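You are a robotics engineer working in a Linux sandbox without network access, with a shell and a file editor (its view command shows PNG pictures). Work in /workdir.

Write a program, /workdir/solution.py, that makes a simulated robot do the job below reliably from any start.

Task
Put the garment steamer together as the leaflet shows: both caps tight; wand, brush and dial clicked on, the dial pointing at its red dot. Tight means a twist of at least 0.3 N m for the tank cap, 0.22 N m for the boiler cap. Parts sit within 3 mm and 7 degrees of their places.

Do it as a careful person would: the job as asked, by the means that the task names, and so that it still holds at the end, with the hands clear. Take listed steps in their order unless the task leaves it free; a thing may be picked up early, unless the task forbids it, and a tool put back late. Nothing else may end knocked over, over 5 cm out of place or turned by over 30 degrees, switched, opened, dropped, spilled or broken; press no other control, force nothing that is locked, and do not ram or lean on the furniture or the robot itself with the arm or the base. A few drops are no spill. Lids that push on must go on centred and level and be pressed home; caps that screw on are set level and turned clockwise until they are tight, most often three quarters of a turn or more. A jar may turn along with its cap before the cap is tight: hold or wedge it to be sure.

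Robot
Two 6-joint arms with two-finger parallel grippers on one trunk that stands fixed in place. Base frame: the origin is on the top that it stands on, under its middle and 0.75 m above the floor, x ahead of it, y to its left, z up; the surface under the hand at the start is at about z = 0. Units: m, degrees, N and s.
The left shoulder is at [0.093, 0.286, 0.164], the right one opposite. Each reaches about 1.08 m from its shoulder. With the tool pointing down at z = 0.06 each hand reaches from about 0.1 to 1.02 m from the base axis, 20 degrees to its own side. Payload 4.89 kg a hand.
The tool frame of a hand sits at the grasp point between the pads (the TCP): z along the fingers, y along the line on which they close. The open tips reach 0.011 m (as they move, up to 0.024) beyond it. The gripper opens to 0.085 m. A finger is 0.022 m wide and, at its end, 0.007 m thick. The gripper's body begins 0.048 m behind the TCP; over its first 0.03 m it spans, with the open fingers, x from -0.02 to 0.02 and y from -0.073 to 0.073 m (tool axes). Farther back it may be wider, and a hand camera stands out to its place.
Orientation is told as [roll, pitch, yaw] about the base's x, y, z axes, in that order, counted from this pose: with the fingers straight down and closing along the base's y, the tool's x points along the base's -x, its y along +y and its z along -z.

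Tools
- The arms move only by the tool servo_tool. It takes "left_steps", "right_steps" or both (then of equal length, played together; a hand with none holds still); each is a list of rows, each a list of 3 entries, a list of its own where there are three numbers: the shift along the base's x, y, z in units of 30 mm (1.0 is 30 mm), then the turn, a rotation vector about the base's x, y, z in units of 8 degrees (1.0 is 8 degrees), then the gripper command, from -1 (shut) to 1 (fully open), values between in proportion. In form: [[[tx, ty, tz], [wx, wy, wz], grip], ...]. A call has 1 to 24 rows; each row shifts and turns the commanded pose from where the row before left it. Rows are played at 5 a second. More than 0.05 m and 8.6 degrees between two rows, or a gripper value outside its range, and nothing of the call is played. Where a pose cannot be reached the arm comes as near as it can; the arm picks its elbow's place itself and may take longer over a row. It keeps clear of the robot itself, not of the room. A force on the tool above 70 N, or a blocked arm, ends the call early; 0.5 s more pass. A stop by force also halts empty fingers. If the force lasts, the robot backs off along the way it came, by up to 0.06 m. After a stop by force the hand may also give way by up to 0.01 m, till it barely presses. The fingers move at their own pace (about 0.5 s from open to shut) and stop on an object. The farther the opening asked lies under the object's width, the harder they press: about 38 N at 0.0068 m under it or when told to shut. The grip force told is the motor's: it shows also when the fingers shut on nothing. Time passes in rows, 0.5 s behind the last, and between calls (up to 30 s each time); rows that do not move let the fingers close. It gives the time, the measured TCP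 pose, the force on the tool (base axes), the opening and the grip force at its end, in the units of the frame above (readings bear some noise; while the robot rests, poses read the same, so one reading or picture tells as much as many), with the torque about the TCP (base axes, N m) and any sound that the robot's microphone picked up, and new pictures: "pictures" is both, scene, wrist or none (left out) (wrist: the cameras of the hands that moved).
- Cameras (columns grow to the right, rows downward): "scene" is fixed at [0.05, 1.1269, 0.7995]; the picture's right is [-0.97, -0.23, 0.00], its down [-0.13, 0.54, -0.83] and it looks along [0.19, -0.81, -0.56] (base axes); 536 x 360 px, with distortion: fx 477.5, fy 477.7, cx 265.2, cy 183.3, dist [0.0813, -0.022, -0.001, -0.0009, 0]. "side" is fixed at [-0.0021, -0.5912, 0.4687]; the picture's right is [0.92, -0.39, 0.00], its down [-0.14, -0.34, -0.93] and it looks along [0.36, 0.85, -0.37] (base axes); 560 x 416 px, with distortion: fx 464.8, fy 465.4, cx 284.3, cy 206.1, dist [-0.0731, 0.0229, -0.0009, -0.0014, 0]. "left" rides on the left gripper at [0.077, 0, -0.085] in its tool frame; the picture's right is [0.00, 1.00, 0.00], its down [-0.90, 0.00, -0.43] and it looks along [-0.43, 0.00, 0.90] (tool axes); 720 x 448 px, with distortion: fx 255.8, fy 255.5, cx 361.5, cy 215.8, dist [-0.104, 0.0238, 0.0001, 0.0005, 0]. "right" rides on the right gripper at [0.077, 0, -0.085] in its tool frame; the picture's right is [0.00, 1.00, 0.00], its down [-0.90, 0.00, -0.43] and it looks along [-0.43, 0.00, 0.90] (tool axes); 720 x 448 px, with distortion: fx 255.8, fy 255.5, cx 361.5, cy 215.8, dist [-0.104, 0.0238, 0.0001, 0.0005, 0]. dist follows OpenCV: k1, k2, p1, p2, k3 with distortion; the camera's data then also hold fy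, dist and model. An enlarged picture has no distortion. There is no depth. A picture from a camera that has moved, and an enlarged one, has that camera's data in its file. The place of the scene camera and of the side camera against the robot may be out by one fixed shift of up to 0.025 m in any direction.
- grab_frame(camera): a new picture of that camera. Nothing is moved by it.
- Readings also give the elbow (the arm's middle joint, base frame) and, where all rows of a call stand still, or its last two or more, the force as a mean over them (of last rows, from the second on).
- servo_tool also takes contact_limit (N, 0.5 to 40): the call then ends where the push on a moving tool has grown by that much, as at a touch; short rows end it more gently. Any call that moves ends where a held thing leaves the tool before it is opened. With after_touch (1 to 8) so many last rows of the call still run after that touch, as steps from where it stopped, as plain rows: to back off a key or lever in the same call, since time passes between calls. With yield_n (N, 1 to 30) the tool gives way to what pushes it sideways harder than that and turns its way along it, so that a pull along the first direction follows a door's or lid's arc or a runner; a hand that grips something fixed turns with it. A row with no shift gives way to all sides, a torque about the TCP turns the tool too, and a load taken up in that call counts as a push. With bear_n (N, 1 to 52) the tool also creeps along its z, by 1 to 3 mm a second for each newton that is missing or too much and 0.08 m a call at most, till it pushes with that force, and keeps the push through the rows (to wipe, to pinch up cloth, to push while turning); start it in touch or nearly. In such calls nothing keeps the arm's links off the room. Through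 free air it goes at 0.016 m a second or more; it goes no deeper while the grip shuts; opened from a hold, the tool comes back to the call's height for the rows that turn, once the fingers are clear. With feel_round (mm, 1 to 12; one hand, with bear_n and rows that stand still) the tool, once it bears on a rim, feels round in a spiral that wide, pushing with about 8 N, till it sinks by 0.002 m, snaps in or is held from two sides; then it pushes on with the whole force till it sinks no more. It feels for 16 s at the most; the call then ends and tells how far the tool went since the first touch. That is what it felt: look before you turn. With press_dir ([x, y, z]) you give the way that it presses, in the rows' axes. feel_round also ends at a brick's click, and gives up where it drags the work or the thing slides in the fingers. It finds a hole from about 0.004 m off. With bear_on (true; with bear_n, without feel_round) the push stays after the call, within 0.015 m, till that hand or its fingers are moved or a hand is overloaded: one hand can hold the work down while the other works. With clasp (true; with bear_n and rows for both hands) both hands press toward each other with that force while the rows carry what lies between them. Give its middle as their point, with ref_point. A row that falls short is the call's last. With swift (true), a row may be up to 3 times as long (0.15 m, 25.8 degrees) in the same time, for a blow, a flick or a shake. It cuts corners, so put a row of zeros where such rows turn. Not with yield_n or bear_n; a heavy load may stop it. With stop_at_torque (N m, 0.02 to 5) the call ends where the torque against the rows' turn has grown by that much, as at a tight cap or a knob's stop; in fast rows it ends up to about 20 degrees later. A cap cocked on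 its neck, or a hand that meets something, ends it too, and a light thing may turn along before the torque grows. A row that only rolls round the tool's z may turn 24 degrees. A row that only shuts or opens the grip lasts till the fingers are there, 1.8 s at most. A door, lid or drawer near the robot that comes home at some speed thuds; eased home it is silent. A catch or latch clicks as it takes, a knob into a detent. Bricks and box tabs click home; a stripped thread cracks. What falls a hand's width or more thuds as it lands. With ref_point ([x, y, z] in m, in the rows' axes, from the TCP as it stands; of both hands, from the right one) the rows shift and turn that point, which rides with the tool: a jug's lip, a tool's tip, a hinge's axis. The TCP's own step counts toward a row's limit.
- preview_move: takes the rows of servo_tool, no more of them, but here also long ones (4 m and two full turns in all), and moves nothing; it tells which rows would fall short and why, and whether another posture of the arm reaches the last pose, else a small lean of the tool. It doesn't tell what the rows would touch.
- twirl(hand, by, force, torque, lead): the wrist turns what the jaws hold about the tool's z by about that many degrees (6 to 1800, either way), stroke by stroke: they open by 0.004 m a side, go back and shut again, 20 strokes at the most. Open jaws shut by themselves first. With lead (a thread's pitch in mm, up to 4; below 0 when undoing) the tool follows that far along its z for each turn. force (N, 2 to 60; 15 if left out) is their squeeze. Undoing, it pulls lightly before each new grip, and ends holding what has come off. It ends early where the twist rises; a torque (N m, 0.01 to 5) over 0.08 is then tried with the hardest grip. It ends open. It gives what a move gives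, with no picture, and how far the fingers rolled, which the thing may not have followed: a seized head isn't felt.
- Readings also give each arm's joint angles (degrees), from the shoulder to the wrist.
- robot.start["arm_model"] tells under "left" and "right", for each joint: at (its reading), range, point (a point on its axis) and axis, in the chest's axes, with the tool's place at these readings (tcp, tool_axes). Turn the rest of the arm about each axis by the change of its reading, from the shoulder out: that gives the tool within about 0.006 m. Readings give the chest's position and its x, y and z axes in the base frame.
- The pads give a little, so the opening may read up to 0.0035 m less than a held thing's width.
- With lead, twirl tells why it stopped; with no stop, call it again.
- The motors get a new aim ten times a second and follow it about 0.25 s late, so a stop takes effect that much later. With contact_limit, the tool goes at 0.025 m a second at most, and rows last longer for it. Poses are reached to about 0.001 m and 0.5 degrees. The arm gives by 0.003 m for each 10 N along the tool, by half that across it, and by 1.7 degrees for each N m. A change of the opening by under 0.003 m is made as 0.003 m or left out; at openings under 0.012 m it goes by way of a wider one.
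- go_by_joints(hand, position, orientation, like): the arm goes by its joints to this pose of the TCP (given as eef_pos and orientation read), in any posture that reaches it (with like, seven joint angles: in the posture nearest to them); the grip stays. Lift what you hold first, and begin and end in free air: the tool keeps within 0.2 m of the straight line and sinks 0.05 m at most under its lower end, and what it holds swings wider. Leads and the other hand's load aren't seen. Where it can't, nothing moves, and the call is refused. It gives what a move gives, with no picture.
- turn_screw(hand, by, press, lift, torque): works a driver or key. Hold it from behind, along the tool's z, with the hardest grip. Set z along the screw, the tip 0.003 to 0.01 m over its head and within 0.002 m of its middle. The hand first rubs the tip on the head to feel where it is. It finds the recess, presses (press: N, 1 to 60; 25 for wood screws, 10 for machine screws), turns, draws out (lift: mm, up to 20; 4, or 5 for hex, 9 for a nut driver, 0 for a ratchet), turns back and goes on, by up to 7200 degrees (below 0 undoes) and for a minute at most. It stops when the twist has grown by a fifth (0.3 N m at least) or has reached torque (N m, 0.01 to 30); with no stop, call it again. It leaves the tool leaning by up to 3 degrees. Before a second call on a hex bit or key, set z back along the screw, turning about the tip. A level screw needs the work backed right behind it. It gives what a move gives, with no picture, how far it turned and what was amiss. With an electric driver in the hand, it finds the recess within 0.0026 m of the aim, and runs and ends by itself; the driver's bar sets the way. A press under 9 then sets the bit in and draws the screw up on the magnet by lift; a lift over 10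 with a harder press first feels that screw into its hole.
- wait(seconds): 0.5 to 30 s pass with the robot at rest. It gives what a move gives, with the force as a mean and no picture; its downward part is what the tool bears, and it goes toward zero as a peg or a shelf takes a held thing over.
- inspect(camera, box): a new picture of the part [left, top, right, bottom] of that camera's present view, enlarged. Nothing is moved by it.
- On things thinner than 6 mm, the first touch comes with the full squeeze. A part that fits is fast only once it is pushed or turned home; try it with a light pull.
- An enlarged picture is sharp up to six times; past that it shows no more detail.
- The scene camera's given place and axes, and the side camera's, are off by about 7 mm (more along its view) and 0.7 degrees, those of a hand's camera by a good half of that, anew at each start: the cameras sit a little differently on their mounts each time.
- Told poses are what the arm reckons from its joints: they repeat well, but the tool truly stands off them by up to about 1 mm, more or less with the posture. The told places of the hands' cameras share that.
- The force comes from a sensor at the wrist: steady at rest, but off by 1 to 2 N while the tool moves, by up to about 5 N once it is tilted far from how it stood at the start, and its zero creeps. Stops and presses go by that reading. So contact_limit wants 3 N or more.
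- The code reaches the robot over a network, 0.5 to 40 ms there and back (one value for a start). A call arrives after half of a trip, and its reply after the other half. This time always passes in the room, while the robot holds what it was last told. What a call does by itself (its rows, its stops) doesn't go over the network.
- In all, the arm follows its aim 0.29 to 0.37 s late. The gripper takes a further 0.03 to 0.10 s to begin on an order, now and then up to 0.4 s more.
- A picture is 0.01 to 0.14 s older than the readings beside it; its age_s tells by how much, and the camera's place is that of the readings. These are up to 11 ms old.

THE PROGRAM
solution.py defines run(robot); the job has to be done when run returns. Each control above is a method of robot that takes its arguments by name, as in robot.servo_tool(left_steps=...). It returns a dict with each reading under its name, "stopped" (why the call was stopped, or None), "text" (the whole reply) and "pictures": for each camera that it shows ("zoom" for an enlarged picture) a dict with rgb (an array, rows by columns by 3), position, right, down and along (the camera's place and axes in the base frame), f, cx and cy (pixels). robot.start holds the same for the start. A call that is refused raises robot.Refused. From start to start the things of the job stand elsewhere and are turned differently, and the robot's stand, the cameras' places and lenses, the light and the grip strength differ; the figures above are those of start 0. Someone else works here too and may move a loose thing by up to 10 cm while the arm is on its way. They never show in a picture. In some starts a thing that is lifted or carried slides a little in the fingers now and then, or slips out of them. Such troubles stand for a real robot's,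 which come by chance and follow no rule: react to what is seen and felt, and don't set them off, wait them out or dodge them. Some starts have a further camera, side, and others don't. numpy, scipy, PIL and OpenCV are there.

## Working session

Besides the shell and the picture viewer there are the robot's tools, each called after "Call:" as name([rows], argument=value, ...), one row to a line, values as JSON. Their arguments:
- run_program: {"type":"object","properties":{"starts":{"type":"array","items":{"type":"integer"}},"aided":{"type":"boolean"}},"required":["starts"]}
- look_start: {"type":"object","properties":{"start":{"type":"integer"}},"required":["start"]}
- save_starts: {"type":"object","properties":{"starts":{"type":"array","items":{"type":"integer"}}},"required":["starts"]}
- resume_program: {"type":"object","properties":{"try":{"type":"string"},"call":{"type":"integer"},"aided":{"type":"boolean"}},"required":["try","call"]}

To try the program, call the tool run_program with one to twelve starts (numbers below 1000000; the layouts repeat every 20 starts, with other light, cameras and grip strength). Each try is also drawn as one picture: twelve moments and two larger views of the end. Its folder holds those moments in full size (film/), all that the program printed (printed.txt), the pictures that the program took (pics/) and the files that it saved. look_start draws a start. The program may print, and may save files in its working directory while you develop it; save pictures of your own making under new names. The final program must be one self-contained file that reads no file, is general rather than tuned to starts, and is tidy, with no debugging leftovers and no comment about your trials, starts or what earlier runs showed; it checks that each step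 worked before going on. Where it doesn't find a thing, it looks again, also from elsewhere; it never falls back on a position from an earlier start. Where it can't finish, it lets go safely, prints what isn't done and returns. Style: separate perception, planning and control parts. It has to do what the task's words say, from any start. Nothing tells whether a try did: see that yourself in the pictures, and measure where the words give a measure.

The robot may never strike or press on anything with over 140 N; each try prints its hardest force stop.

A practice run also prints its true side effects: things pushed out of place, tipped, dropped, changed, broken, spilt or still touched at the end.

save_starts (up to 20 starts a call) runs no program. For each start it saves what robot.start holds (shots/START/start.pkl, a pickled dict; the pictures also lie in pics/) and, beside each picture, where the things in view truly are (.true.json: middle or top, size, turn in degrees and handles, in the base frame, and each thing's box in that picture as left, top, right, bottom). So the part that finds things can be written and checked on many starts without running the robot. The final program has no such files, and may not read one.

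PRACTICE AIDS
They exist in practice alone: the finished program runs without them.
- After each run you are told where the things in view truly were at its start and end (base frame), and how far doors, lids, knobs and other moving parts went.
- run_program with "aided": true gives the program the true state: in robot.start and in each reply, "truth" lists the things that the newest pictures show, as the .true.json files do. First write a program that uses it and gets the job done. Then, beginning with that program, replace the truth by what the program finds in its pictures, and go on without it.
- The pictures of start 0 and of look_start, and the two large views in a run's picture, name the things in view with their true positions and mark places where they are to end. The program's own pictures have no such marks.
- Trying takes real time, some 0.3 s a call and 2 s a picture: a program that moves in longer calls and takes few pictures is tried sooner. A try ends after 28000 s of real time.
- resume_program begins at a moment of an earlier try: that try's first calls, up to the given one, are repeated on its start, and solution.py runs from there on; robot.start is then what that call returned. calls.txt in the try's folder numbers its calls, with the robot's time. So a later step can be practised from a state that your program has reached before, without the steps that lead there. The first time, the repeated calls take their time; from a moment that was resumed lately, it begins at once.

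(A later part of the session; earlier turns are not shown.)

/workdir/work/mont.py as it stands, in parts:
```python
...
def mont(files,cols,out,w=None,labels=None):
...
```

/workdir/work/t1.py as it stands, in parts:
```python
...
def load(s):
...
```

```bash
cd /workdir; cat work/src/c_percept.py; cat work/t1.py
```

```text
# ------------------------------------------------------------------------------------------------
# Perception
# ------------------------------------------------------------------------------------------------

class View:
    """An enlarged, undistorted picture of the hand camera, with the hand as it stood."""

    def __init__(self, picture, mount, hand):
        self.rgb = picture["rgb"]
        self.focal = np.array([picture["f"], picture.get("fy", picture["f"])])
        self.centre = np.array([picture["cx"], picture["cy"]])
        u, _, vt = np.linalg.svd(np.c_[picture["right"], picture["down"], picture["along"]])
        self.pose = shift(*picture["position"])
        self.pose[:3, :3] = u @ vt
        self.pose = self.pose @ mount
        self.hand = hand
        self.tones = cv2.GaussianBlur(16 * np.sqrt(self.rgb.astype(np.float32) + 8), (0, 0), 0.8)
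        self.hsv = cv2.cvtColor(cv2.GaussianBlur(self.rgb.astype(np.float32) / 255, (0, 0), 1.2),
                                cv2.COLOR_RGB2HSV)

    @property
    def eye(self):
        return self.pose[:3, 3]

    def pixels(self, points):
        local = apply(inv(self.pose), points)
        return local[..., :2] / np.maximum(local[..., 2:], MM) * self.focal + self.centre

    def inside(self, uv, margin=3):
        return np.all((uv > margin) & (uv < np.array(self.rgb.shape[1::-1]) - 1 - margin), axis=-1)

    def sees(self, points, bodies):
        """Which points are in the picture and hidden by neither the bodies nor the hand."""
        seen = self.inside(self.pixels(points))
        seen[seen] = unhidden(points[seen], self.eye, [*bodies, self.hand])
        return seen


def sample(image, uv, method=cv2.INTER_LINEAR):
    grid = np.atleast_2d(uv[..., 0]).astype(np.float32), np.atleast_2d(uv[..., 1]).astype(np.float32)
    values = cv2.remap(image, *grid, method, borderMode=cv2.BORDER_REPLICATE)
    return values.reshape(uv.shape[:-1] + image.shape[2:])


RAY_STEPS = np.r_[np.geomspace(0.6, 12, 9), np.arange(15, 180, 3.0)] * MM


def unhidden(points, eye, bodies):
    """Which points have a free line of sight to the eye. A body is a shape and its pose."""
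    length = np.linalg.norm(eye - points, axis=1, keepdims=True)
    rays = points[:, None] + unit(eye - points)[:, None] * np.minimum(RAY_STEPS, length)[..., None]
    free = np.ones(len(points), bool)
    for shape, T in bodies:
        local = apply(inv(T), rays)
        near = np.all((local > shape.low - MM) & (local < shape.high + MM), axis=2) & free[:, None]
        if near.any():
            free[np.nonzero(near)[0][shape.distance(local[near]) < -0.03 * MM]] = False
    return free


def ramp(value, zero, one):
    return np.clip((value - zero) / (one - zero), 0, 1)


def likeness(hsv, colour):
    """How well pixels match one of the product's colours, from 0 to 1."""
    hue, saturation, value = hsv[..., 0], hsv[..., 1], hsv[..., 2]
    if colour == "black":
        return ramp(saturation, 0.5, 0.3) * ramp(value, 0.62, 0.45)
    if colour == "white":
        return ramp(saturation, 0.4, 0.25) * ramp(value, 0.2, 0.35)
    if colour == "metal":
        return ramp(saturation, 0.4, 0.25)
    middle, width, least = HUES[colour]
    return ramp(np.abs(wrap(hue - middle)), width + 10, width) * ramp(saturation, least - 0.12, least)


def colour_steps(view, uv, normal, reach):
    """Offsets (in pixels) and strengths (0 to 1) of the steps in colour along each normal."""
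    offsets = np.arange(-reach - 2.0, reach + 2.5)
    line = uv[:, None] + normal[:, None] * offsets[:, None]
    across = (normal[:, ::-1] * [1, -1])[:, None]
    profile = sum(sample(view.tones, line + across * side) for side in (-1.5, 0, 1.5)) / 3
    slope = np.linalg.norm(profile[:, 2:] - profile[:, :-2], axis=2) / 2
    before, here, after = slope[:, :-2], slope[:, 1:-1], slope[:, 2:]
    peak = (here > before) & (here >= after)
    between = 0.5 * (before - after) / np.minimum(before - 2 * here + after, -1e-6)
    return offsets[2:-2] + np.where(peak, between, 0), peak * here ** 2 / (here ** 2 + 16)


class EdgeMatch:
    """The edges of a shape that one view should show, and the steps in colour found near them."""

    def __init__(self, view, shape, T, others):
        points, tangents = shape.edges(apply(inv(T), view.eye))
        world = apply(T, points)
        sideways = np.linalg.norm(np.cross(unit(world - view.eye), tangents @ T[:3, :3].T), axis=1)
        seen = (sideways > 0.3) & view.sees(world, [(shape, T), *others])
        self.view, self.points, self.tangents = view, points[seen], tangents[seen]

    def measure(self, T, blur):
        """Looks within about `blur` of the edges at pose T. Offsets are kept in metres."""
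        view = self.view
        self.world = apply(T, self.points)
        uv = view.pixels(self.world)
        along = view.pixels(self.world + 1e-4 * self.tangents @ T[:3, :3].T) - uv
        normal = unit(along)[:, ::-1] * [1, -1]
        pixel = apply(inv(view.pose), self.world)[:, 2:] / view.focal[0]
        moved = np.stack([view.pixels(self.world + step) - uv for step in 1e-5 * np.eye(3)], axis=1)
        self.gradient = (moved * normal[:, None]).sum(2) * pixel / 1e-5
        self.blur = np.maximum(blur, 0.7 * pixel)
        offsets, self.strength = colour_steps(view, uv, normal, int(3 * (self.blur / pixel).mean()) + 2)
        self.offsets = offsets * pixel

    def slopes(self, frame):
        """How far each edge moves for shifts along and turns about the frame's axes."""
        lever = np.cross(self.world - frame[:3, 3], self.gradient)
        return np.c_[self.gradient @ frame[:3, :3], math.radians(1) * lever @ frame[:3, :3]]

    def support(self, moved=0.0):
        return self.strength * np.exp(-0.5 * ((self.offsets - moved) / self.blur) ** 2)


def fit(shape, T, views, others, spread, blurs, axes=None, mount_spread=None):
    """Moves the pose until the shape's edges lie on the pictures' edges.

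    `spread` is how far the pose may be off (mm and degrees, along `axes`), and `blurs` how widely
    each round searches (mm). With `mount_spread` the cameras' common error is corrected as well.
    """
    axes = np.eye(4) if axes is None else axes
    spread = np.r_[spread, np.zeros(6) if mount_spread is None else mount_spread] * np.tile([MM] * 3 + [1] * 3, 2)
    total = np.zeros(12)
    for count, blur in enumerate(blurs):
        if count % 3 == 0:
            matches = [EdgeMatch(view, shape, T, others) for view in views]
            matches = [match for match in matches if len(match.points) > 8]
        frame = axes.copy()
        frame[:3, 3] = apply(T, shape.middle)
        slopes = []
        for match in matches:
            match.measure(T, blur * MM)
            slopes.append(np.c_[match.slopes(frame), -match.slopes(match.view.pose)] * spread)
        step = np.zeros(12)
        for _ in range(6):
            matrix, vector = np.eye(12), -total
            for match, slope in zip(matches, slopes):
                support = match.support((slope @ step)[:, None])
                mass = support.sum(1)
                target = (support * match.offsets).sum(1) / (mass + 1e-9)
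                weight = 0.1 * mass / (mass + 0.3) / match.blur[:, 0] ** 2
                matrix = matrix + slope.T @ (slope * weight[:, None])
                vector = vector + slope.T @ (weight * target)
            step = np.linalg.solve(matrix, vector)
        total += step
        step = step * spread
        T = frame @ shift(*step[:3]) @ turn(*step[3:6]) @ inv(frame) @ T
        for view in views if mount_spread is not None else ():
            view.pose = view.pose @ shift(*step[6:9]) @ turn(*step[9:])
    return T


def agreement(shape, T, view, others):
    """How well a view shows the shape at this pose, from 0 to 1; None if it is out of sight."""
    match = EdgeMatch(view, shape, T, others)
    if len(match.points) < 25:
        return None
    match.measure(T, 0.35 * MM)
    edges = match.support().max(1).mean()
    painted = np.nonzero(shape.paint != "")[0]
    painted = painted[::len(painted) // 300 + 1]
    inner = apply(T, shape.middle + 0.93 * (shape.skin[painted] - shape.middle))
    seen = view.sees(apply(T, shape.skin[painted]), [(shape, T), *others])
    hsv, paint = sample(view.hsv, view.pixels(inner), cv2.INTER_NEAREST), shape.paint[painted]
    colours = [likeness(hsv[seen & (paint == c)], c).mean() for c in set(paint[seen])]
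    return edges * ramp(np.mean(colours) if colours else 1.0, 0.1, 0.6)
import pickle,sys,time
exec(open('work/src/a_model.py').read());exec(open('work/src/c_percept.py').read())
sys.path.insert(0,'work');import mont
R0=np.diag([-1.,1.,-1.,1])
def toolpose(r):
    T=shift(*r['tcp']);T[:3,:3]=Rotation.from_euler('xyz',r['rpy'],degrees=True).as_matrix();return T@R0
def tip(gap): return 0.011+math.sqrt(0.0575**2-(gap/2-0.0055)**2)-0.044
def hand(gap):
    g=gap*500;t=tip(gap)*1000
    return Shape(*[Solid((11.5,4),(t-38,t+.5),at=(0,s*(g+3.6))) for s in(-1,1)],*[Solid((14,15),(-60,t-18),at=(0,s*(g+19))) for s in(-1,1)],spacing=0.01)
DOT=lambda r,a:Solid(r,(50.15,50.15),at=(45+20.5*math.cos(math.radians(a)),-30+20.5*math.sin(math.radians(a))))
BASE=Shape(Solid((100,55),(0,50),'white',sharp=False),Solid((32.8,46.8),(50,64),'purple',at=(-60,0),bore=(28.8,42.8),lead=2),Solid((14.35,12.35),(50,68),'purple',at=(74,22),bore=(9.4,7.4),lead=2),
 Solid(15,(50,72),at=(14,22),bore=9.7,lead=1.2,bevel=0.4),Solid(3,(50,60),at=(45,-30),bevel=1),DOT(2.7,180),DOT(.95,135),DOT(1.4,90),DOT(1.9,45))
HUES=dict(purple=(272,22,0.25),blue=(216,12,0.45),sky=(198,12,0.3),green=(128,25,0.35),red=(10,14,0.5))
SH={'limescale trap':Shape(Solid(8.5,(0,40),'metal'),Solid(13.5,(40,43),'metal'),Solid(7,(43,55),'metal',bevel=1)),
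'filter cartridge':Shape(Solid(12,(0,55)),Solid(16.5,(55,58),'green'),Solid(7,(58,70),'green',bevel=1)),
'tank cap':Shape(Solid(23,(0,31),'blue',bevel=1.5)),'boiler cap':Shape(Solid(21,(0,35),'black',bevel=1.4)),'steam dial':Shape(Solid(15,(0,16),'purple',bevel=1.5)),
'seal ring':Shape(Solid(21,(0,8),'red',bore=15.8)),
'water tank':Shape(Solid((28,42),(0,70),'sky'),Solid(18,(70,82),'sky',bore=13.2,lead=1,bevel=.4)),
'fabric brush':Shape(Solid((43.5,19.4),(0,18),'purple'),Solid((39,4.6),(2,14),'black',at=(0,-24),sharp=False)),
'steam wand':Shape(Solid((9,7),(0,18)),Solid(12.5,(18,90),'purple'),Solid((40,16),(90,108),foot=(20,13),sharp=False),Solid((40,16),(108,135),'white',bevel=1.3))}
def truthpose(t):
    T=shift(*t['centre'][:2],t['foot_top_z'][0])@turn(z=t['yaw'])
    return T@shift(y=0.0045) if 'brush' in t['name'] else T
def overlay(shape,T,v,others=(),k=1.5):
    m=EdgeMatch(v,shape,T,others);im=cv2.resize(v.rgb[:,:,::-1],None,fx=k,fy=k)
    if len(m.points)<3:return im
    m.measure(T,0.35*MM);s=m.support().max(1)
    for u,g in zip(v.pixels(m.world),s): cv2.circle(im,tuple(np.round(((u+.5)*k-.5)*16).astype(int)),20,(0,int(255*g),int(255*(1-g))),-1,cv2.LINE_AA,4)
    return im
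def desc(T): return '%7.2f %7.2f %6.2f yaw %7.2f tilt %.2f'%(*(T[:3,3]*1e3),heading(T[:,0]),angle_between(T[:3,2],UP))
def load(s):
    R=pickle.load(open(f'runs/014_start{s}/rec.pkl','rb'))
    for r in R:r['v']=View(r['pic'],np.eye(4),(hand(r['gap']),toolpose(r)))
    V=[r['v'] for r in R if r['tag'] in('base','survey')];told=V[0].pose.copy();t=time.time()
    B=fit(BASE,truthpose(R[0]['truth']['steamer base']),V,[],(5,5,0,0,0,3),(4,3,2,1.5,1,.7,.5,.35,.25,.25),mount_spread=(3,3,3,.6,.6,.6))
    M=inv(told)@V[0].pose
    print(s,'base',desc(B),'mount',(M[:3,3]*1e3).round(2),Rotation.from_matrix(M[:3,:3]).as_rotvec(degrees=True).round(2),[round(agreement(BASE,B,v,[]) or 0,2) for v in V],round(time.time()-t,1))
    for r in R:
        if r['v'] not in V:r['v'].pose=r['v'].pose@M
    return R,B,M
if __name__=='__main__':
    out={};ims=[]
    for s in(21,27,31,38,44,49):
        R,B,M=load(s)
        for n,sh in SH.items():
            V=[r['v'] for r in R if r['tag'] in('over '+n,'hover '+n)];T0=truthpose(R[-1]['truth'][n]);t=time.time()
            T=fit(sh,T0@shift(1e-3,-1e-3,1e-3),V,[],(3,3,3,1,1,2),(2,1.4,1,.7,.5,.35,.25,.25))
            out.setdefault(n,[]).append('%d d %s %s %s %.1fs'%(s,((T-T0)[:3,3]*1e3).round(2),desc(T),[round(agreement(sh,T,v,[]) or 0,2) for v in V],time.time()-t))
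            if s==44: ims+=[overlay(sh,T,v) for v in V]
    for n in out: print(n);print('\n'.join(out[n]))
    mont.mont(ims,4,'work/m.png',500)
```

```bash
cd /workdir; cat work/lib1.py; cat work/e8.py; cat work/mont.py
```

```text
import numpy as np, cv2, pickle, math
from scipy.spatial.transform import Rotation as Rot
R0=np.diag([-1.,1.,-1.])
def rpy2R(o): return Rot.from_euler('xyz',o,degrees=True).as_matrix()@R0
class Arm:
    def __init__(s,robot,side):
        s.r=robot;s.side=side;s.last=robot.start
        s.p=np.array(robot.start[side+'_eef_pos']);s.o=np.array(robot.start[side+'_orientation']);s.g=1.0
    def meas(s): return np.array(s.last[s.side+'_eef_pos'])
    def go(s,p=None,o=None,g=None,step=0.04,astep=8,still=0,fromcmd=False,**kw):
        p=s.p if p is None else np.array(p,float)
        o=s.o if o is None else np.array(o,float)
        g=s.g if g is None else g
        p0=s.p if fromcmd else s.meas(); Rp=rpy2R(s.o) if fromcmd else rpy2R(s.last[s.side+'_orientation'])
        n=max(1,math.ceil(np.linalg.norm(p-p0)/step),math.ceil(np.linalg.norm(o-s.o)/astep))
        rows=[]
        for i in range(n):
            R=rpy2R(s.o+(o-s.o)*(i+1)/n)
            rows.append([list((p-p0)/n/0.03),list(Rot.from_matrix(R@Rp.T).as_rotvec(degrees=True)/8),g]);Rp=R
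        rows+=[[[0,0,0],[0,0,0],g]]*still
        pics=kw.pop('pictures','none')
        s.p,s.o,s.g=p,o,g
        for i in range(0,len(rows),24):
            s.last=s.r.servo_tool(**{s.side+'_steps':rows[i:i+24]},pictures=pics if i+24>=len(rows) else 'none',**kw)
            if s.last['stopped']: print('STOP',s.last['stopped']); s.p=s.meas(); return s.last
        return s.last
    def raw(s,d=(0,0,0),w=(0,0,0),n=1,g=None,**kw):
        if g is not None: s.g=g
        s.last=s.r.servo_tool(**{s.side+'_steps':[[list(np.array(d)/0.03/n),list(np.array(w)/8/n),s.g]]*n},**kw)
        return s.last
    def show(s,t=''):
        r=s.last;k=s.side
        print(t,'t',r['t'],r[k+'_eef_pos'],r[k+'_orientation'],'F',r[k+'_ft_force'],'T',r[k+'_wrist_torque'],'gap',r[k+'_finger_gap'],r[k+'_gripper_force'],r['stopped'] or '')
def save(name,pic):
    cv2.imwrite(name+'.png',pic['rgb'][:,:,::-1]); pickle.dump(pic,open(name+'.pkl','wb'))
CAMP=np.array([0.077,0,-0.085])
def project(pic,P):
    P=np.atleast_2d(P)-pic['position']
    x=P@pic['right']/(P@pic['along']);y=P@pic['down']/(P@pic['along'])
    d=pic.get('dist')
    if d is not None:
        r2=x*x+y*y;k=1+d[0]*r2+d[1]*r2*r2
        x,y=x*k+2*d[2]*x*y+d[3]*(r2+2*x*x),y*k+d[2]*(r2+2*y*y)+2*d[3]*x*y
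    return np.c_[pic['f']*x+pic['cx'],pic.get('fy',pic['f'])*y+pic['cy']]
def zoom(robot,side,pic,P,half):
    uv=project(pic,P)[0]; dist=np.dot(np.array(P)-pic['position'],pic['along'])
    h=max(pic['f']*half/dist,37.5); w=h*1.6
    u=np.clip(uv[0],w,720-w);v=np.clip(uv[1],h,448-h)
    return robot.inspect(camera=side,box=[int(u-w),int(v-h),int(u+w),int(v+h)])['pictures']['zoom']
def look_from(A,P,dist,pitch,yaw):
    # camera axis through P
    R=rpy2R([0,pitch,yaw]); al=R@np.array([-0.431,0,0.902])
    c=np.array(P)-al*dist
    return A.go(c-R@CAMP,R,pictures='wrist')['pictures'][A.side]
def G(gap): return gap/0.085*2-1
def tip(gap): return 0.011+math.sqrt(0.0575**2-(gap/2-0.0055)**2)-0.044
BYAW=158.96
def bp(x,y,z):
    a=math.radians(BYAW);return np.array([320.0+x*math.cos(a)-y*math.sin(a),86.3+x*math.sin(a)+y*math.cos(a),z])/1000
def snap(robot,A,name,box=(240,215,480,365)):
    z=robot.inspect(camera='right',box=list(box))['pictures']['zoom']; z['tcp']=A.last['right_eef_pos'];z['rpy']=A.last['right_orientation'];z['gap']=A.last['right_finger_gap'];save(name,z)
def extra(r):
    return ' | '.join(l for l in r['text'].split('\n') if not l.startswith(('left_','right_','chest','t:','right joints')))
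def truth(r,*names):
    for t in r.get('truth',[]):
        if any(n in t['name'] for n in names): print('   ',t)
def park(L):
    b=np.array([0.06,0.42])
    def at(phi,r,z):
        c,s=math.cos(math.radians(phi)),math.sin(math.radians(phi))
        return [b[0]+r*c+0.133*s,b[1]+r*s-0.133*c,z]
    L.go(at(15,0.33,0.36),[0,0,15])
    for phi in range(45,166,30): L.go(at(phi,0.33,0.36),[0,0,phi])
    L.go(at(165,0.42,0.36),[0,0,165])
def pick(robot,A,name,xy,ztip,yaw,w,sq,pre=0.016,hz=0.2):
    A.go([A.p[0],A.p[1],max(hz,A.p[2])]);A.go([*xy,hz],[0,0,yaw],G(min(0.085,w+pre)))
    A.go([*xy,ztip+tip(w)+0.02]);A.go([*xy,ztip+tip(w)],step=0.005,still=1);A.show(name+' down')
    A.raw(g=G(max(0,w-sq)));A.raw(n=2);A.show(name+' grip');snap(robot,A,name+'_grip')
    A.go([*xy,ztip+tip(w)+0.03],step=0.006);A.go([*xy,hz],still=2);A.show(name+' up');snap(robot,A,name+'_up')
import time
def run(robot):
    A=Arm(robot,'right'); L=Arm(robot,'left')
    T={t['name']:t for t in robot.start['truth']}
    rec=[]
    def shot(tag,box):
        r=robot.inspect(camera='right',box=[int(b) for b in box]);z=r['pictures']['zoom']
        for t in r.get('truth',[]):T[t['name']]=t
        rec.append(dict(tag=tag,pic=z,tcp=A.last['right_eef_pos'],rpy=A.last['right_orientation'],gap=A.last['right_finger_gap'],truth=dict(T)))
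    def cam():
        R=rpy2R(A.last['right_orientation']);return dict(position=A.meas()+R@CAMP,right=R@[0,1,0],down=R@[-0.902,0,-0.431],along=R@[-0.431,0,0.902],f=255.8,cx=361.5,cy=215.8)
    def aim(tag,P,half):
        c=cam();uv=project(c,P)[0];d=np.dot(np.array(P)-c['position'],c['along']);h=min(max(255.8*half/d,37.5),140);w=h*1.6
        u=np.clip(uv[0],w,720-w);v=np.clip(uv[1],h,448-h);shot(tag,(u-w,v-h,u+w,v+h))
    def over(P,H,yaw,back=0):
        R=rpy2R([0,0,yaw]);A.go(np.array(P)+[0,0,H]-R@(CAMP-[back,0,0]),[0,0,yaw],astep=8,still=1)
    A.go([0.33,0.0,0.3],[0,0,0]); park(L)
    for y in(0.26,0.08,-0.1):
        A.go([0.31,y,0.27],still=1);shot('survey',(136,0,584,280))
    if robot.start['right_eef_pos'][0]<0: return
    b=T['steamer base'];c=np.array([*b['centre'][:2],0.05])
    for yaw in(-60,30,120,200):
        over(c,0.19,yaw,0.03);shot('base',(136,0,584,280))
    for n,yaw in(('limescale trap',60),('filter cartridge',20),('tank cap',90),('steam dial',-20),('water tank',0),('steam wand',90),('fabric brush',90),('boiler cap',90),('seal ring',0)):
        t=T[n];P=np.array([*t['centre'][:2],t['foot_top_z'][1]]);half=np.hypot(*t['size'][:2])/2+0.012
        H=0.14 if n not in('fabric brush','boiler cap') else 0.24-P[2]
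        if A.p[2]<0.2 and n in('water tank','steam wand'):A.go([*A.p[:2],0.2])
        over(P,H,yaw);aim('over '+n,P,half)
        A.go([P[0],P[1],P[2]+0.05],still=1);aim('hover '+n,P-[0,0,t['size'][2]/3],half+0.005)
        if n in('water tank','steam wand'):
            A.go([P[0]-0.05,P[1],P[2]+0.05],[0,0,0],still=1);aim('side '+n,P-[0,0,0.03],0.06)
            A.go([*A.p[:2],0.2])
    pickle.dump(rec,open('rec.pkl','wb'))
    A.go([0.3,0.05,0.25],[0,0,0])
    def prev(p,o):
        R=rpy2R(o);Rp=rpy2R(A.o)
        return robot.preview_move(right_steps=[[[0,0,0],[0,0,o[2]/16],1]]*2+[[list((np.array(p)-A.p)/0.03),list(Rot.from_matrix(R@rpy2R([0,0,o[2]]).T).as_rotvec(degrees=True)/8),1]])
    if abs(b['centre'][0]-0.2)<0.015:
        r=prev((0.13,0,0.21),[0,0,0]);print({k:v for k,v in r.items() if k!='pictures'})
        for p in((0.13,0,0.21),(0.119,0.07,0.21),(0.149,0.085,0.12),(0.189,-0.011,0.095),(0.08,0,0.25),(0.165,0.044,0.075)):
            for yaw in(-90,-30,30,90,150,210):
                print(p,yaw,prev(p,[0,0,yaw])['text'][:200].replace('\n',' | '))
import sys,cv2,numpy as np
def mont(files,cols,out,w=None,labels=None):
    ims=[cv2.imread(f) if isinstance(f,str) else f for f in files]
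    if w is None: w=ims[0].shape[1]
    ims=[cv2.resize(i,(w,int(i.shape[0]*w/i.shape[1])),interpolation=cv2.INTER_AREA if i.shape[1]>w else cv2.INTER_CUBIC) for i in ims]
    h=max(i.shape[0] for i in ims)
    rows=(len(ims)+cols-1)//cols
    M=np.zeros((rows*h,cols*w,3),np.uint8)
    for k,i in enumerate(ims):
        i=i.copy()
        t=labels[k] if labels else (files[k][-28:] if isinstance(files[k],str) else str(k))
        cv2.putText(i,t,(3,14),0,0.45,(0,0,0),3);cv2.putText(i,t,(3,14),0,0.45,(0,255,255),1)
        M[k//cols*h:k//cols*h+i.shape[0],k%cols*w:k%cols*w+w]=i
    cv2.imwrite(out,M)
if __name__=='__main__':
    mont(sys.argv[4:],int(sys.argv[2]),sys.argv[1],int(sys.argv[3]))
```

View /workdir/start0/pics/000_scene.png

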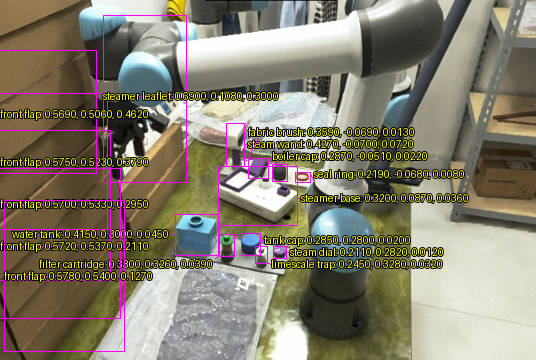

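```bash
cd /workdir; ls runs/014_start21 runs/014_start21/film runs/013_start0; cat work/e7.py; python3 - <<'E'
import pickle
s=pickle.load(open('shots/0/start.pkl','rb'))
print(s.keys()); print(s['arm_model']['right'])
print({k:(v if k!='rgb' else v.shape) for k,v in s['pictures']['right'].items()})
R=pickle.load(open('runs/014_start21/rec.pkl','rb'))
for t in R[-1]['truth'].values(): print(t)
E
```

```text
runs/013_start0:
brush_hover.pkl
brush_hover.png
calls.txt
film
film.png
pics
printed.txt
solution.py
wand_hover.pkl
wand_hover.png

runs/014_start21:
calls.txt
film
film.png
pics
printed.txt
rec.pkl
solution.py

runs/014_start21/film:
00_0s.png
01_6s.png
02_18s.png
03_23s.png
04_29s.png
05_35s.png
06_47s.png
07_52s.png
08_57s.png
09_62s.png
10_74s.png
11_76s.png
def look(A,*names):
    r=A.raw(pictures='wrist');truth(r,*names)
def push(A,name,forces):
    for f in forces:
        r=A.raw((0,0,-0.03),n=10,contact_limit=f,pictures='wrist');A.show('push %g'%f);print(extra(r));truth(r,name,'base');A.p=A.meas()
        if 'heard' in r['text']:break
def run(robot):
    A=Arm(robot,'right');A.g=G(0.022)
    for z in(0.168,0.19,0.215):
        A.go([0.427,-0.0701,z],step=0.01,pictures='wrist');A.show('lift');truth(A.last,'wand')
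        if A.last['right_gripper_force']<5:
            A.last=robot.wait(seconds=2);look(A,'wand');return
    P=bp(74,22,60)
    A.go([0.3,-0.03,0.215],[0,0,30],step=0.02);A.show('carry');A.go([P[0],P[1],0.215],[0,0,-21.0],step=0.02);A.go([P[0],P[1],0.074+0.110+tip(0.032)],still=2);A.show('hover');look(A,'wand');snap(robot,A,'wand_hover',(200,160,520,360))
    if A.last['right_gripper_force']<5:return
    push(A,'wand',(4,8,12,16,20,25))
    A.raw(g=G(0.05));A.go([P[0],P[1],0.26],pictures='wrist');truth(A.last,'wand')
    A.go([0.3584,-0.0696,0.26],[0,0,89.3],G(0.064));A.go([0.3584,-0.0696,0.06]);A.go([0.3584,-0.0696,0.006+tip(0.048)],step=0.005,still=1)
    A.raw(g=G(0.038));A.raw();A.show('brush grip');look(A,'brush')
    A.go([0.3584,-0.0696,0.06],step=0.006);A.go([0.3584,-0.0696,0.23],step=0.025);look(A,'brush')
    P=bp(74,22-4.5,60)
    A.go([P[0],P[1],0.23],[0,0,-21.0],step=0.025);A.go([P[0],P[1],0.193+0.002+tip(0.048)],still=2);A.show('hover');look(A,'brush');snap(robot,A,'brush_hover',(200,160,520,360))
    if A.last['right_gripper_force']<5:return
    push(A,'brush',(4,8,12,16,20,25))
    A.raw(g=G(0.07));A.go([P[0],P[1],0.3],pictures='wrist');truth(A.last,'brush')
dict_keys(['stopped', 'text', 't', 'left_eef_pos', 'left_orientation', 'left_ft_force', 'left_wrist_torque', 'left_finger_gap', 'left_gripper_force', 'left_joint angles', 'left_elbow', 'right_eef_pos', 'right_orientation', 'right_ft_force', 'right_wrist_torque', 'right_finger_gap', 'right_gripper_force', 'right_joint angles', 'right_elbow', 'chest position', 'chest axes', 'pictures', 'arm_model'])
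{'at': [31.24, 10.8, 0.0, 88.67, 99.45, 89.99, 31.26], 'range': [[-170.0, 170.0], [-95.0, 112.0], [0.0, 0.0], [2.0, 164.0], [-66.0, 273.0], [-170.0, 170.0], [-175.0, 175.0]], 'point': [[0.06, -0.42, 0.0], [-0.0116, -0.302, 0.0], [-0.0116, -0.302, 0.0], [0.1244, -0.3727, 0.4175], [0.455, -0.1722, 0.3531], [0.3892, -0.0636, 0.3531], [0.4746, -0.0117, 0.253]], 'axis': [[0.0, 0.0, 1.0], [-0.5186, 0.855, 0.0], [0.0, 0.0, 0.0], [-0.5186, 0.855, 0.0], [0.5186, -0.855, 0.0], [-0.855, -0.5186, 0.0002], [-0.0002, 0.0, -1.0]], 'slides': [False, False, False, False, False, False, False], 'tcp': [0.4746, -0.0118, 0.111], 'tool_axes': [[-1.0, 0.0003, 0.0002], [0.0003, 1.0, 0.0], [-0.0002, 0.0, -1.0]]}
{'position': array([ 0.3973, -0.0117,  0.3597]), 'right': array([ 4.0e-04,  1.0e+00, -1.8e-03]), 'down': array([9.025e-01, 4.000e-04, 4.308e-01]), 'along': array([ 0.4308, -0.0018, -0.9025]), 'f': 255.8, 'cx': 361.5, 'cy': 215.8, 'fy': 255.5, 'dist': array([-1.04e-01,  2.38e-02,  1.00e-04,  5.00e-04,  0.00e+00]), 'model': 'radial', 'age_s': 0.113, 'rgb': (448, 720, 3)}
{'name': 'steamer base', 'centre': [0.322, 0.104, 0.036], 'size': [0.2, 0.11, 0.072], 'yaw': 71.0, 'tilt': 0, 'foot_top_z': [0.0, 0.072]}
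{'name': 'limescale trap', 'centre': [0.245, 0.328, 0.032], 'size': [0.027, 0.027, 0.055], 'yaw': -90.0, 'tilt': 0, 'foot_top_z': [0.004, 0.059]}
{'name': 'seal ring', 'centre': [0.221, -0.084, 0.008], 'size': [0.042, 0.042, 0.008], 'yaw': -92.0, 'tilt': 0, 'foot_top_z': [0.004, 0.012]}
{'name': 'water tank', 'centre': [0.415, 0.3, 0.045], 'size': [0.056, 0.084, 0.082], 'yaw': -90.0, 'tilt': 0, 'foot_top_z': [0.004, 0.086]}
{'name': 'filter cartridge', 'centre': [0.33, 0.326, 0.039], 'size': [0.033, 0.033, 0.07], 'yaw': -90.0, 'tilt': 0, 'foot_top_z': [0.004, 0.074]}
{'name': 'boiler cap', 'centre': [0.293, -0.086, 0.022], 'size': [0.042, 0.042, 0.035], 'yaw': -92.0, 'tilt': 0, 'foot_top_z': [0.004, 0.039]}
{'name': 'steam dial', 'centre': [0.211, 0.282, 0.012], 'size': [0.03, 0.03, 0.016], 'yaw': -140.0, 'tilt': 0, 'foot_top_z': [0.004, 0.02]}
{'name': 'tank cap', 'centre': [0.285, 0.28, 0.02], 'size': [0.046, 0.046, 0.031], 'yaw': -90.0, 'tilt': 0, 'foot_top_z': [0.004, 0.035]}
{'name': 'steam wand', 'centre': [0.429, -0.09, 0.072], 'size': [0.08, 0.032, 0.135], 'yaw': -92.0, 'tilt': 0, 'foot_top_z': [0.004, 0.139]}
{'name': 'fabric brush', 'centre': [0.361, -0.088, 0.013], 'size': [0.087, 0.048, 0.018], 'yaw': -92.0, 'tilt': 0, 'foot_top_z': [0.004, 0.022]}
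{'name': 'front flap', 'centre': [0.573, 0.166, 0.043], 'handles': [[0.568, 0.166, 0.006]], 'moves': 'turns', 'axis': [0.0, 1.0, 0.0], 'pivot': [0.569, 0.166, 0.082], 'now': 0.0, 'shut_open': [0.0, 90.0]}
{'name': 'steamer leaflet', 'centre': [0.69, 0.108, 0.3], 'size': [0.42, 0.193, 0.265], 'yaw': -90.0, 'tilt': 0, 'foot_top_z': [0.167, 0.433]}
{'name': 'tank tray', 'centre': [0.325, 0.3, 0.012], 'size': [0.1, 0.28, 0.024], 'yaw': -90.0, 'tilt': 0, 'foot_top_z': [0.0, 0.024]}
{'name': 'bagged navy top', 'centre': [0.317, 0.527, 0.032], 'size': [0.335, 0.246, 0.054], 'yaw': -88.0, 'tilt': 1, 'foot_top_z': [0.003, 0.061]}
{'name': 'wand tray', 'centre': [0.329, -0.087, 0.011], 'size': [0.1, 0.28, 0.022], 'yaw': -92.0, 'tilt': 0, 'foot_top_z': [0.0, 0.022]}
{'name': 'mailer box lid', 'centre': [0.728, 0.164, 0.166], 'handles': [[0.578, 0.165, 0.166]], 'moves': 'turns', 'axis': [0.0, 1.0, 0.0], 'pivot': [0.877, 0.164, 0.166], 'now': -0.0, 'shut_open': [0.0, 112.0]}
{'name': 'bagged grey top', 'centre': [0.279, -0.341, 0.033], 'size': [0.31, 0.218, 0.037], 'yaw': -91.0, 'tilt': 1, 'foot_top_z': [0.012, 0.053]}
{'name': 'bagged black top', 'centre': [0.307, -0.334, 0.014], 'size': [0.338, 0.262, 0.029], 'yaw': -92.0, 'tilt': 0, 'foot_top_z': [0.0, 0.029]}
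{'name': 'bagged light blue top', 'centre': [0.279, -0.372, 0.048], 'size': [0.316, 0.207, 0.059], 'yaw': -88.0, 'tilt': 1, 'foot_top_z': [0.014, 0.082]}
{'name': 'bagged rainbow top', 'centre': [0.335, -0.412, 0.065], 'size': [0.316, 0.215, 0.081], 'yaw': -93.0, 'tilt': 2, 'foot_top_z': [0.017, 0.113]}
{'name': 'bagged orange sweatshirt', 'centre': [0.536, -0.33, 0.025], 'size': [0.3, 0.201, 0.046], 'yaw': -93.0, 'tilt': 1, 'foot_top_z': [0.0, 0.05]}
{'name': 'ribbon', 'centre': [0.661, -0.075, 0.001], 'corners': [[0.726, -0.046, 0.001], [0.596, -0.061, 0.008], [0.594, -0.078, 0.003], [0.72, -0.115, 0.001]], 'top_z': 0.011, 'own_corners': [[0.726, -0.046, 0.001], [0.725, -0.098, 0.001], [0.72, -0.115, 0.001], [0.728, -0.064, 0.001]], 'lies_open': 1.0}
{'name': 'bagged checked shirt', 'centre': [0.372, 0.541, 0.013], 'size': [0.326, 0.251, 0.026], 'yaw': -89.0, 'tilt': 0, 'foot_top_z': [0.0, 0.026]}
{'name': 'dust flap', 'centre': [0.731, 0.332, 0.132], 'handles': [[0.727, 0.332, 0.101]], 'moves': 'turns', 'axis': [1.0, 0.0, 0.0], 'pivot': [0.727, 0.332, 0.165], 'now': 0.0, 'shut_open': [0.0, 60.0]}
```

```bash
cd /workdir; python3 - <<'E'
import pickle,sys
sys.path.insert(0,'work');import mont
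ims=[];lab=[]
for s in (21,44):
    R=pickle.load(open(f'runs/014_start{s}/rec.pkl','rb'))
    for r in R[:6]: ims.append(r['pic']['rgb'][:,:,::-1]);lab.append(r['tag'])
mont.mont(ims,3,'work/m.png',620,lab)
E
python3 work/mont.py work/m2.png 2 800 runs/014_start21/film/06_47s.png runs/014_start21/film/08_57s.png
```

```text
(no output)
```

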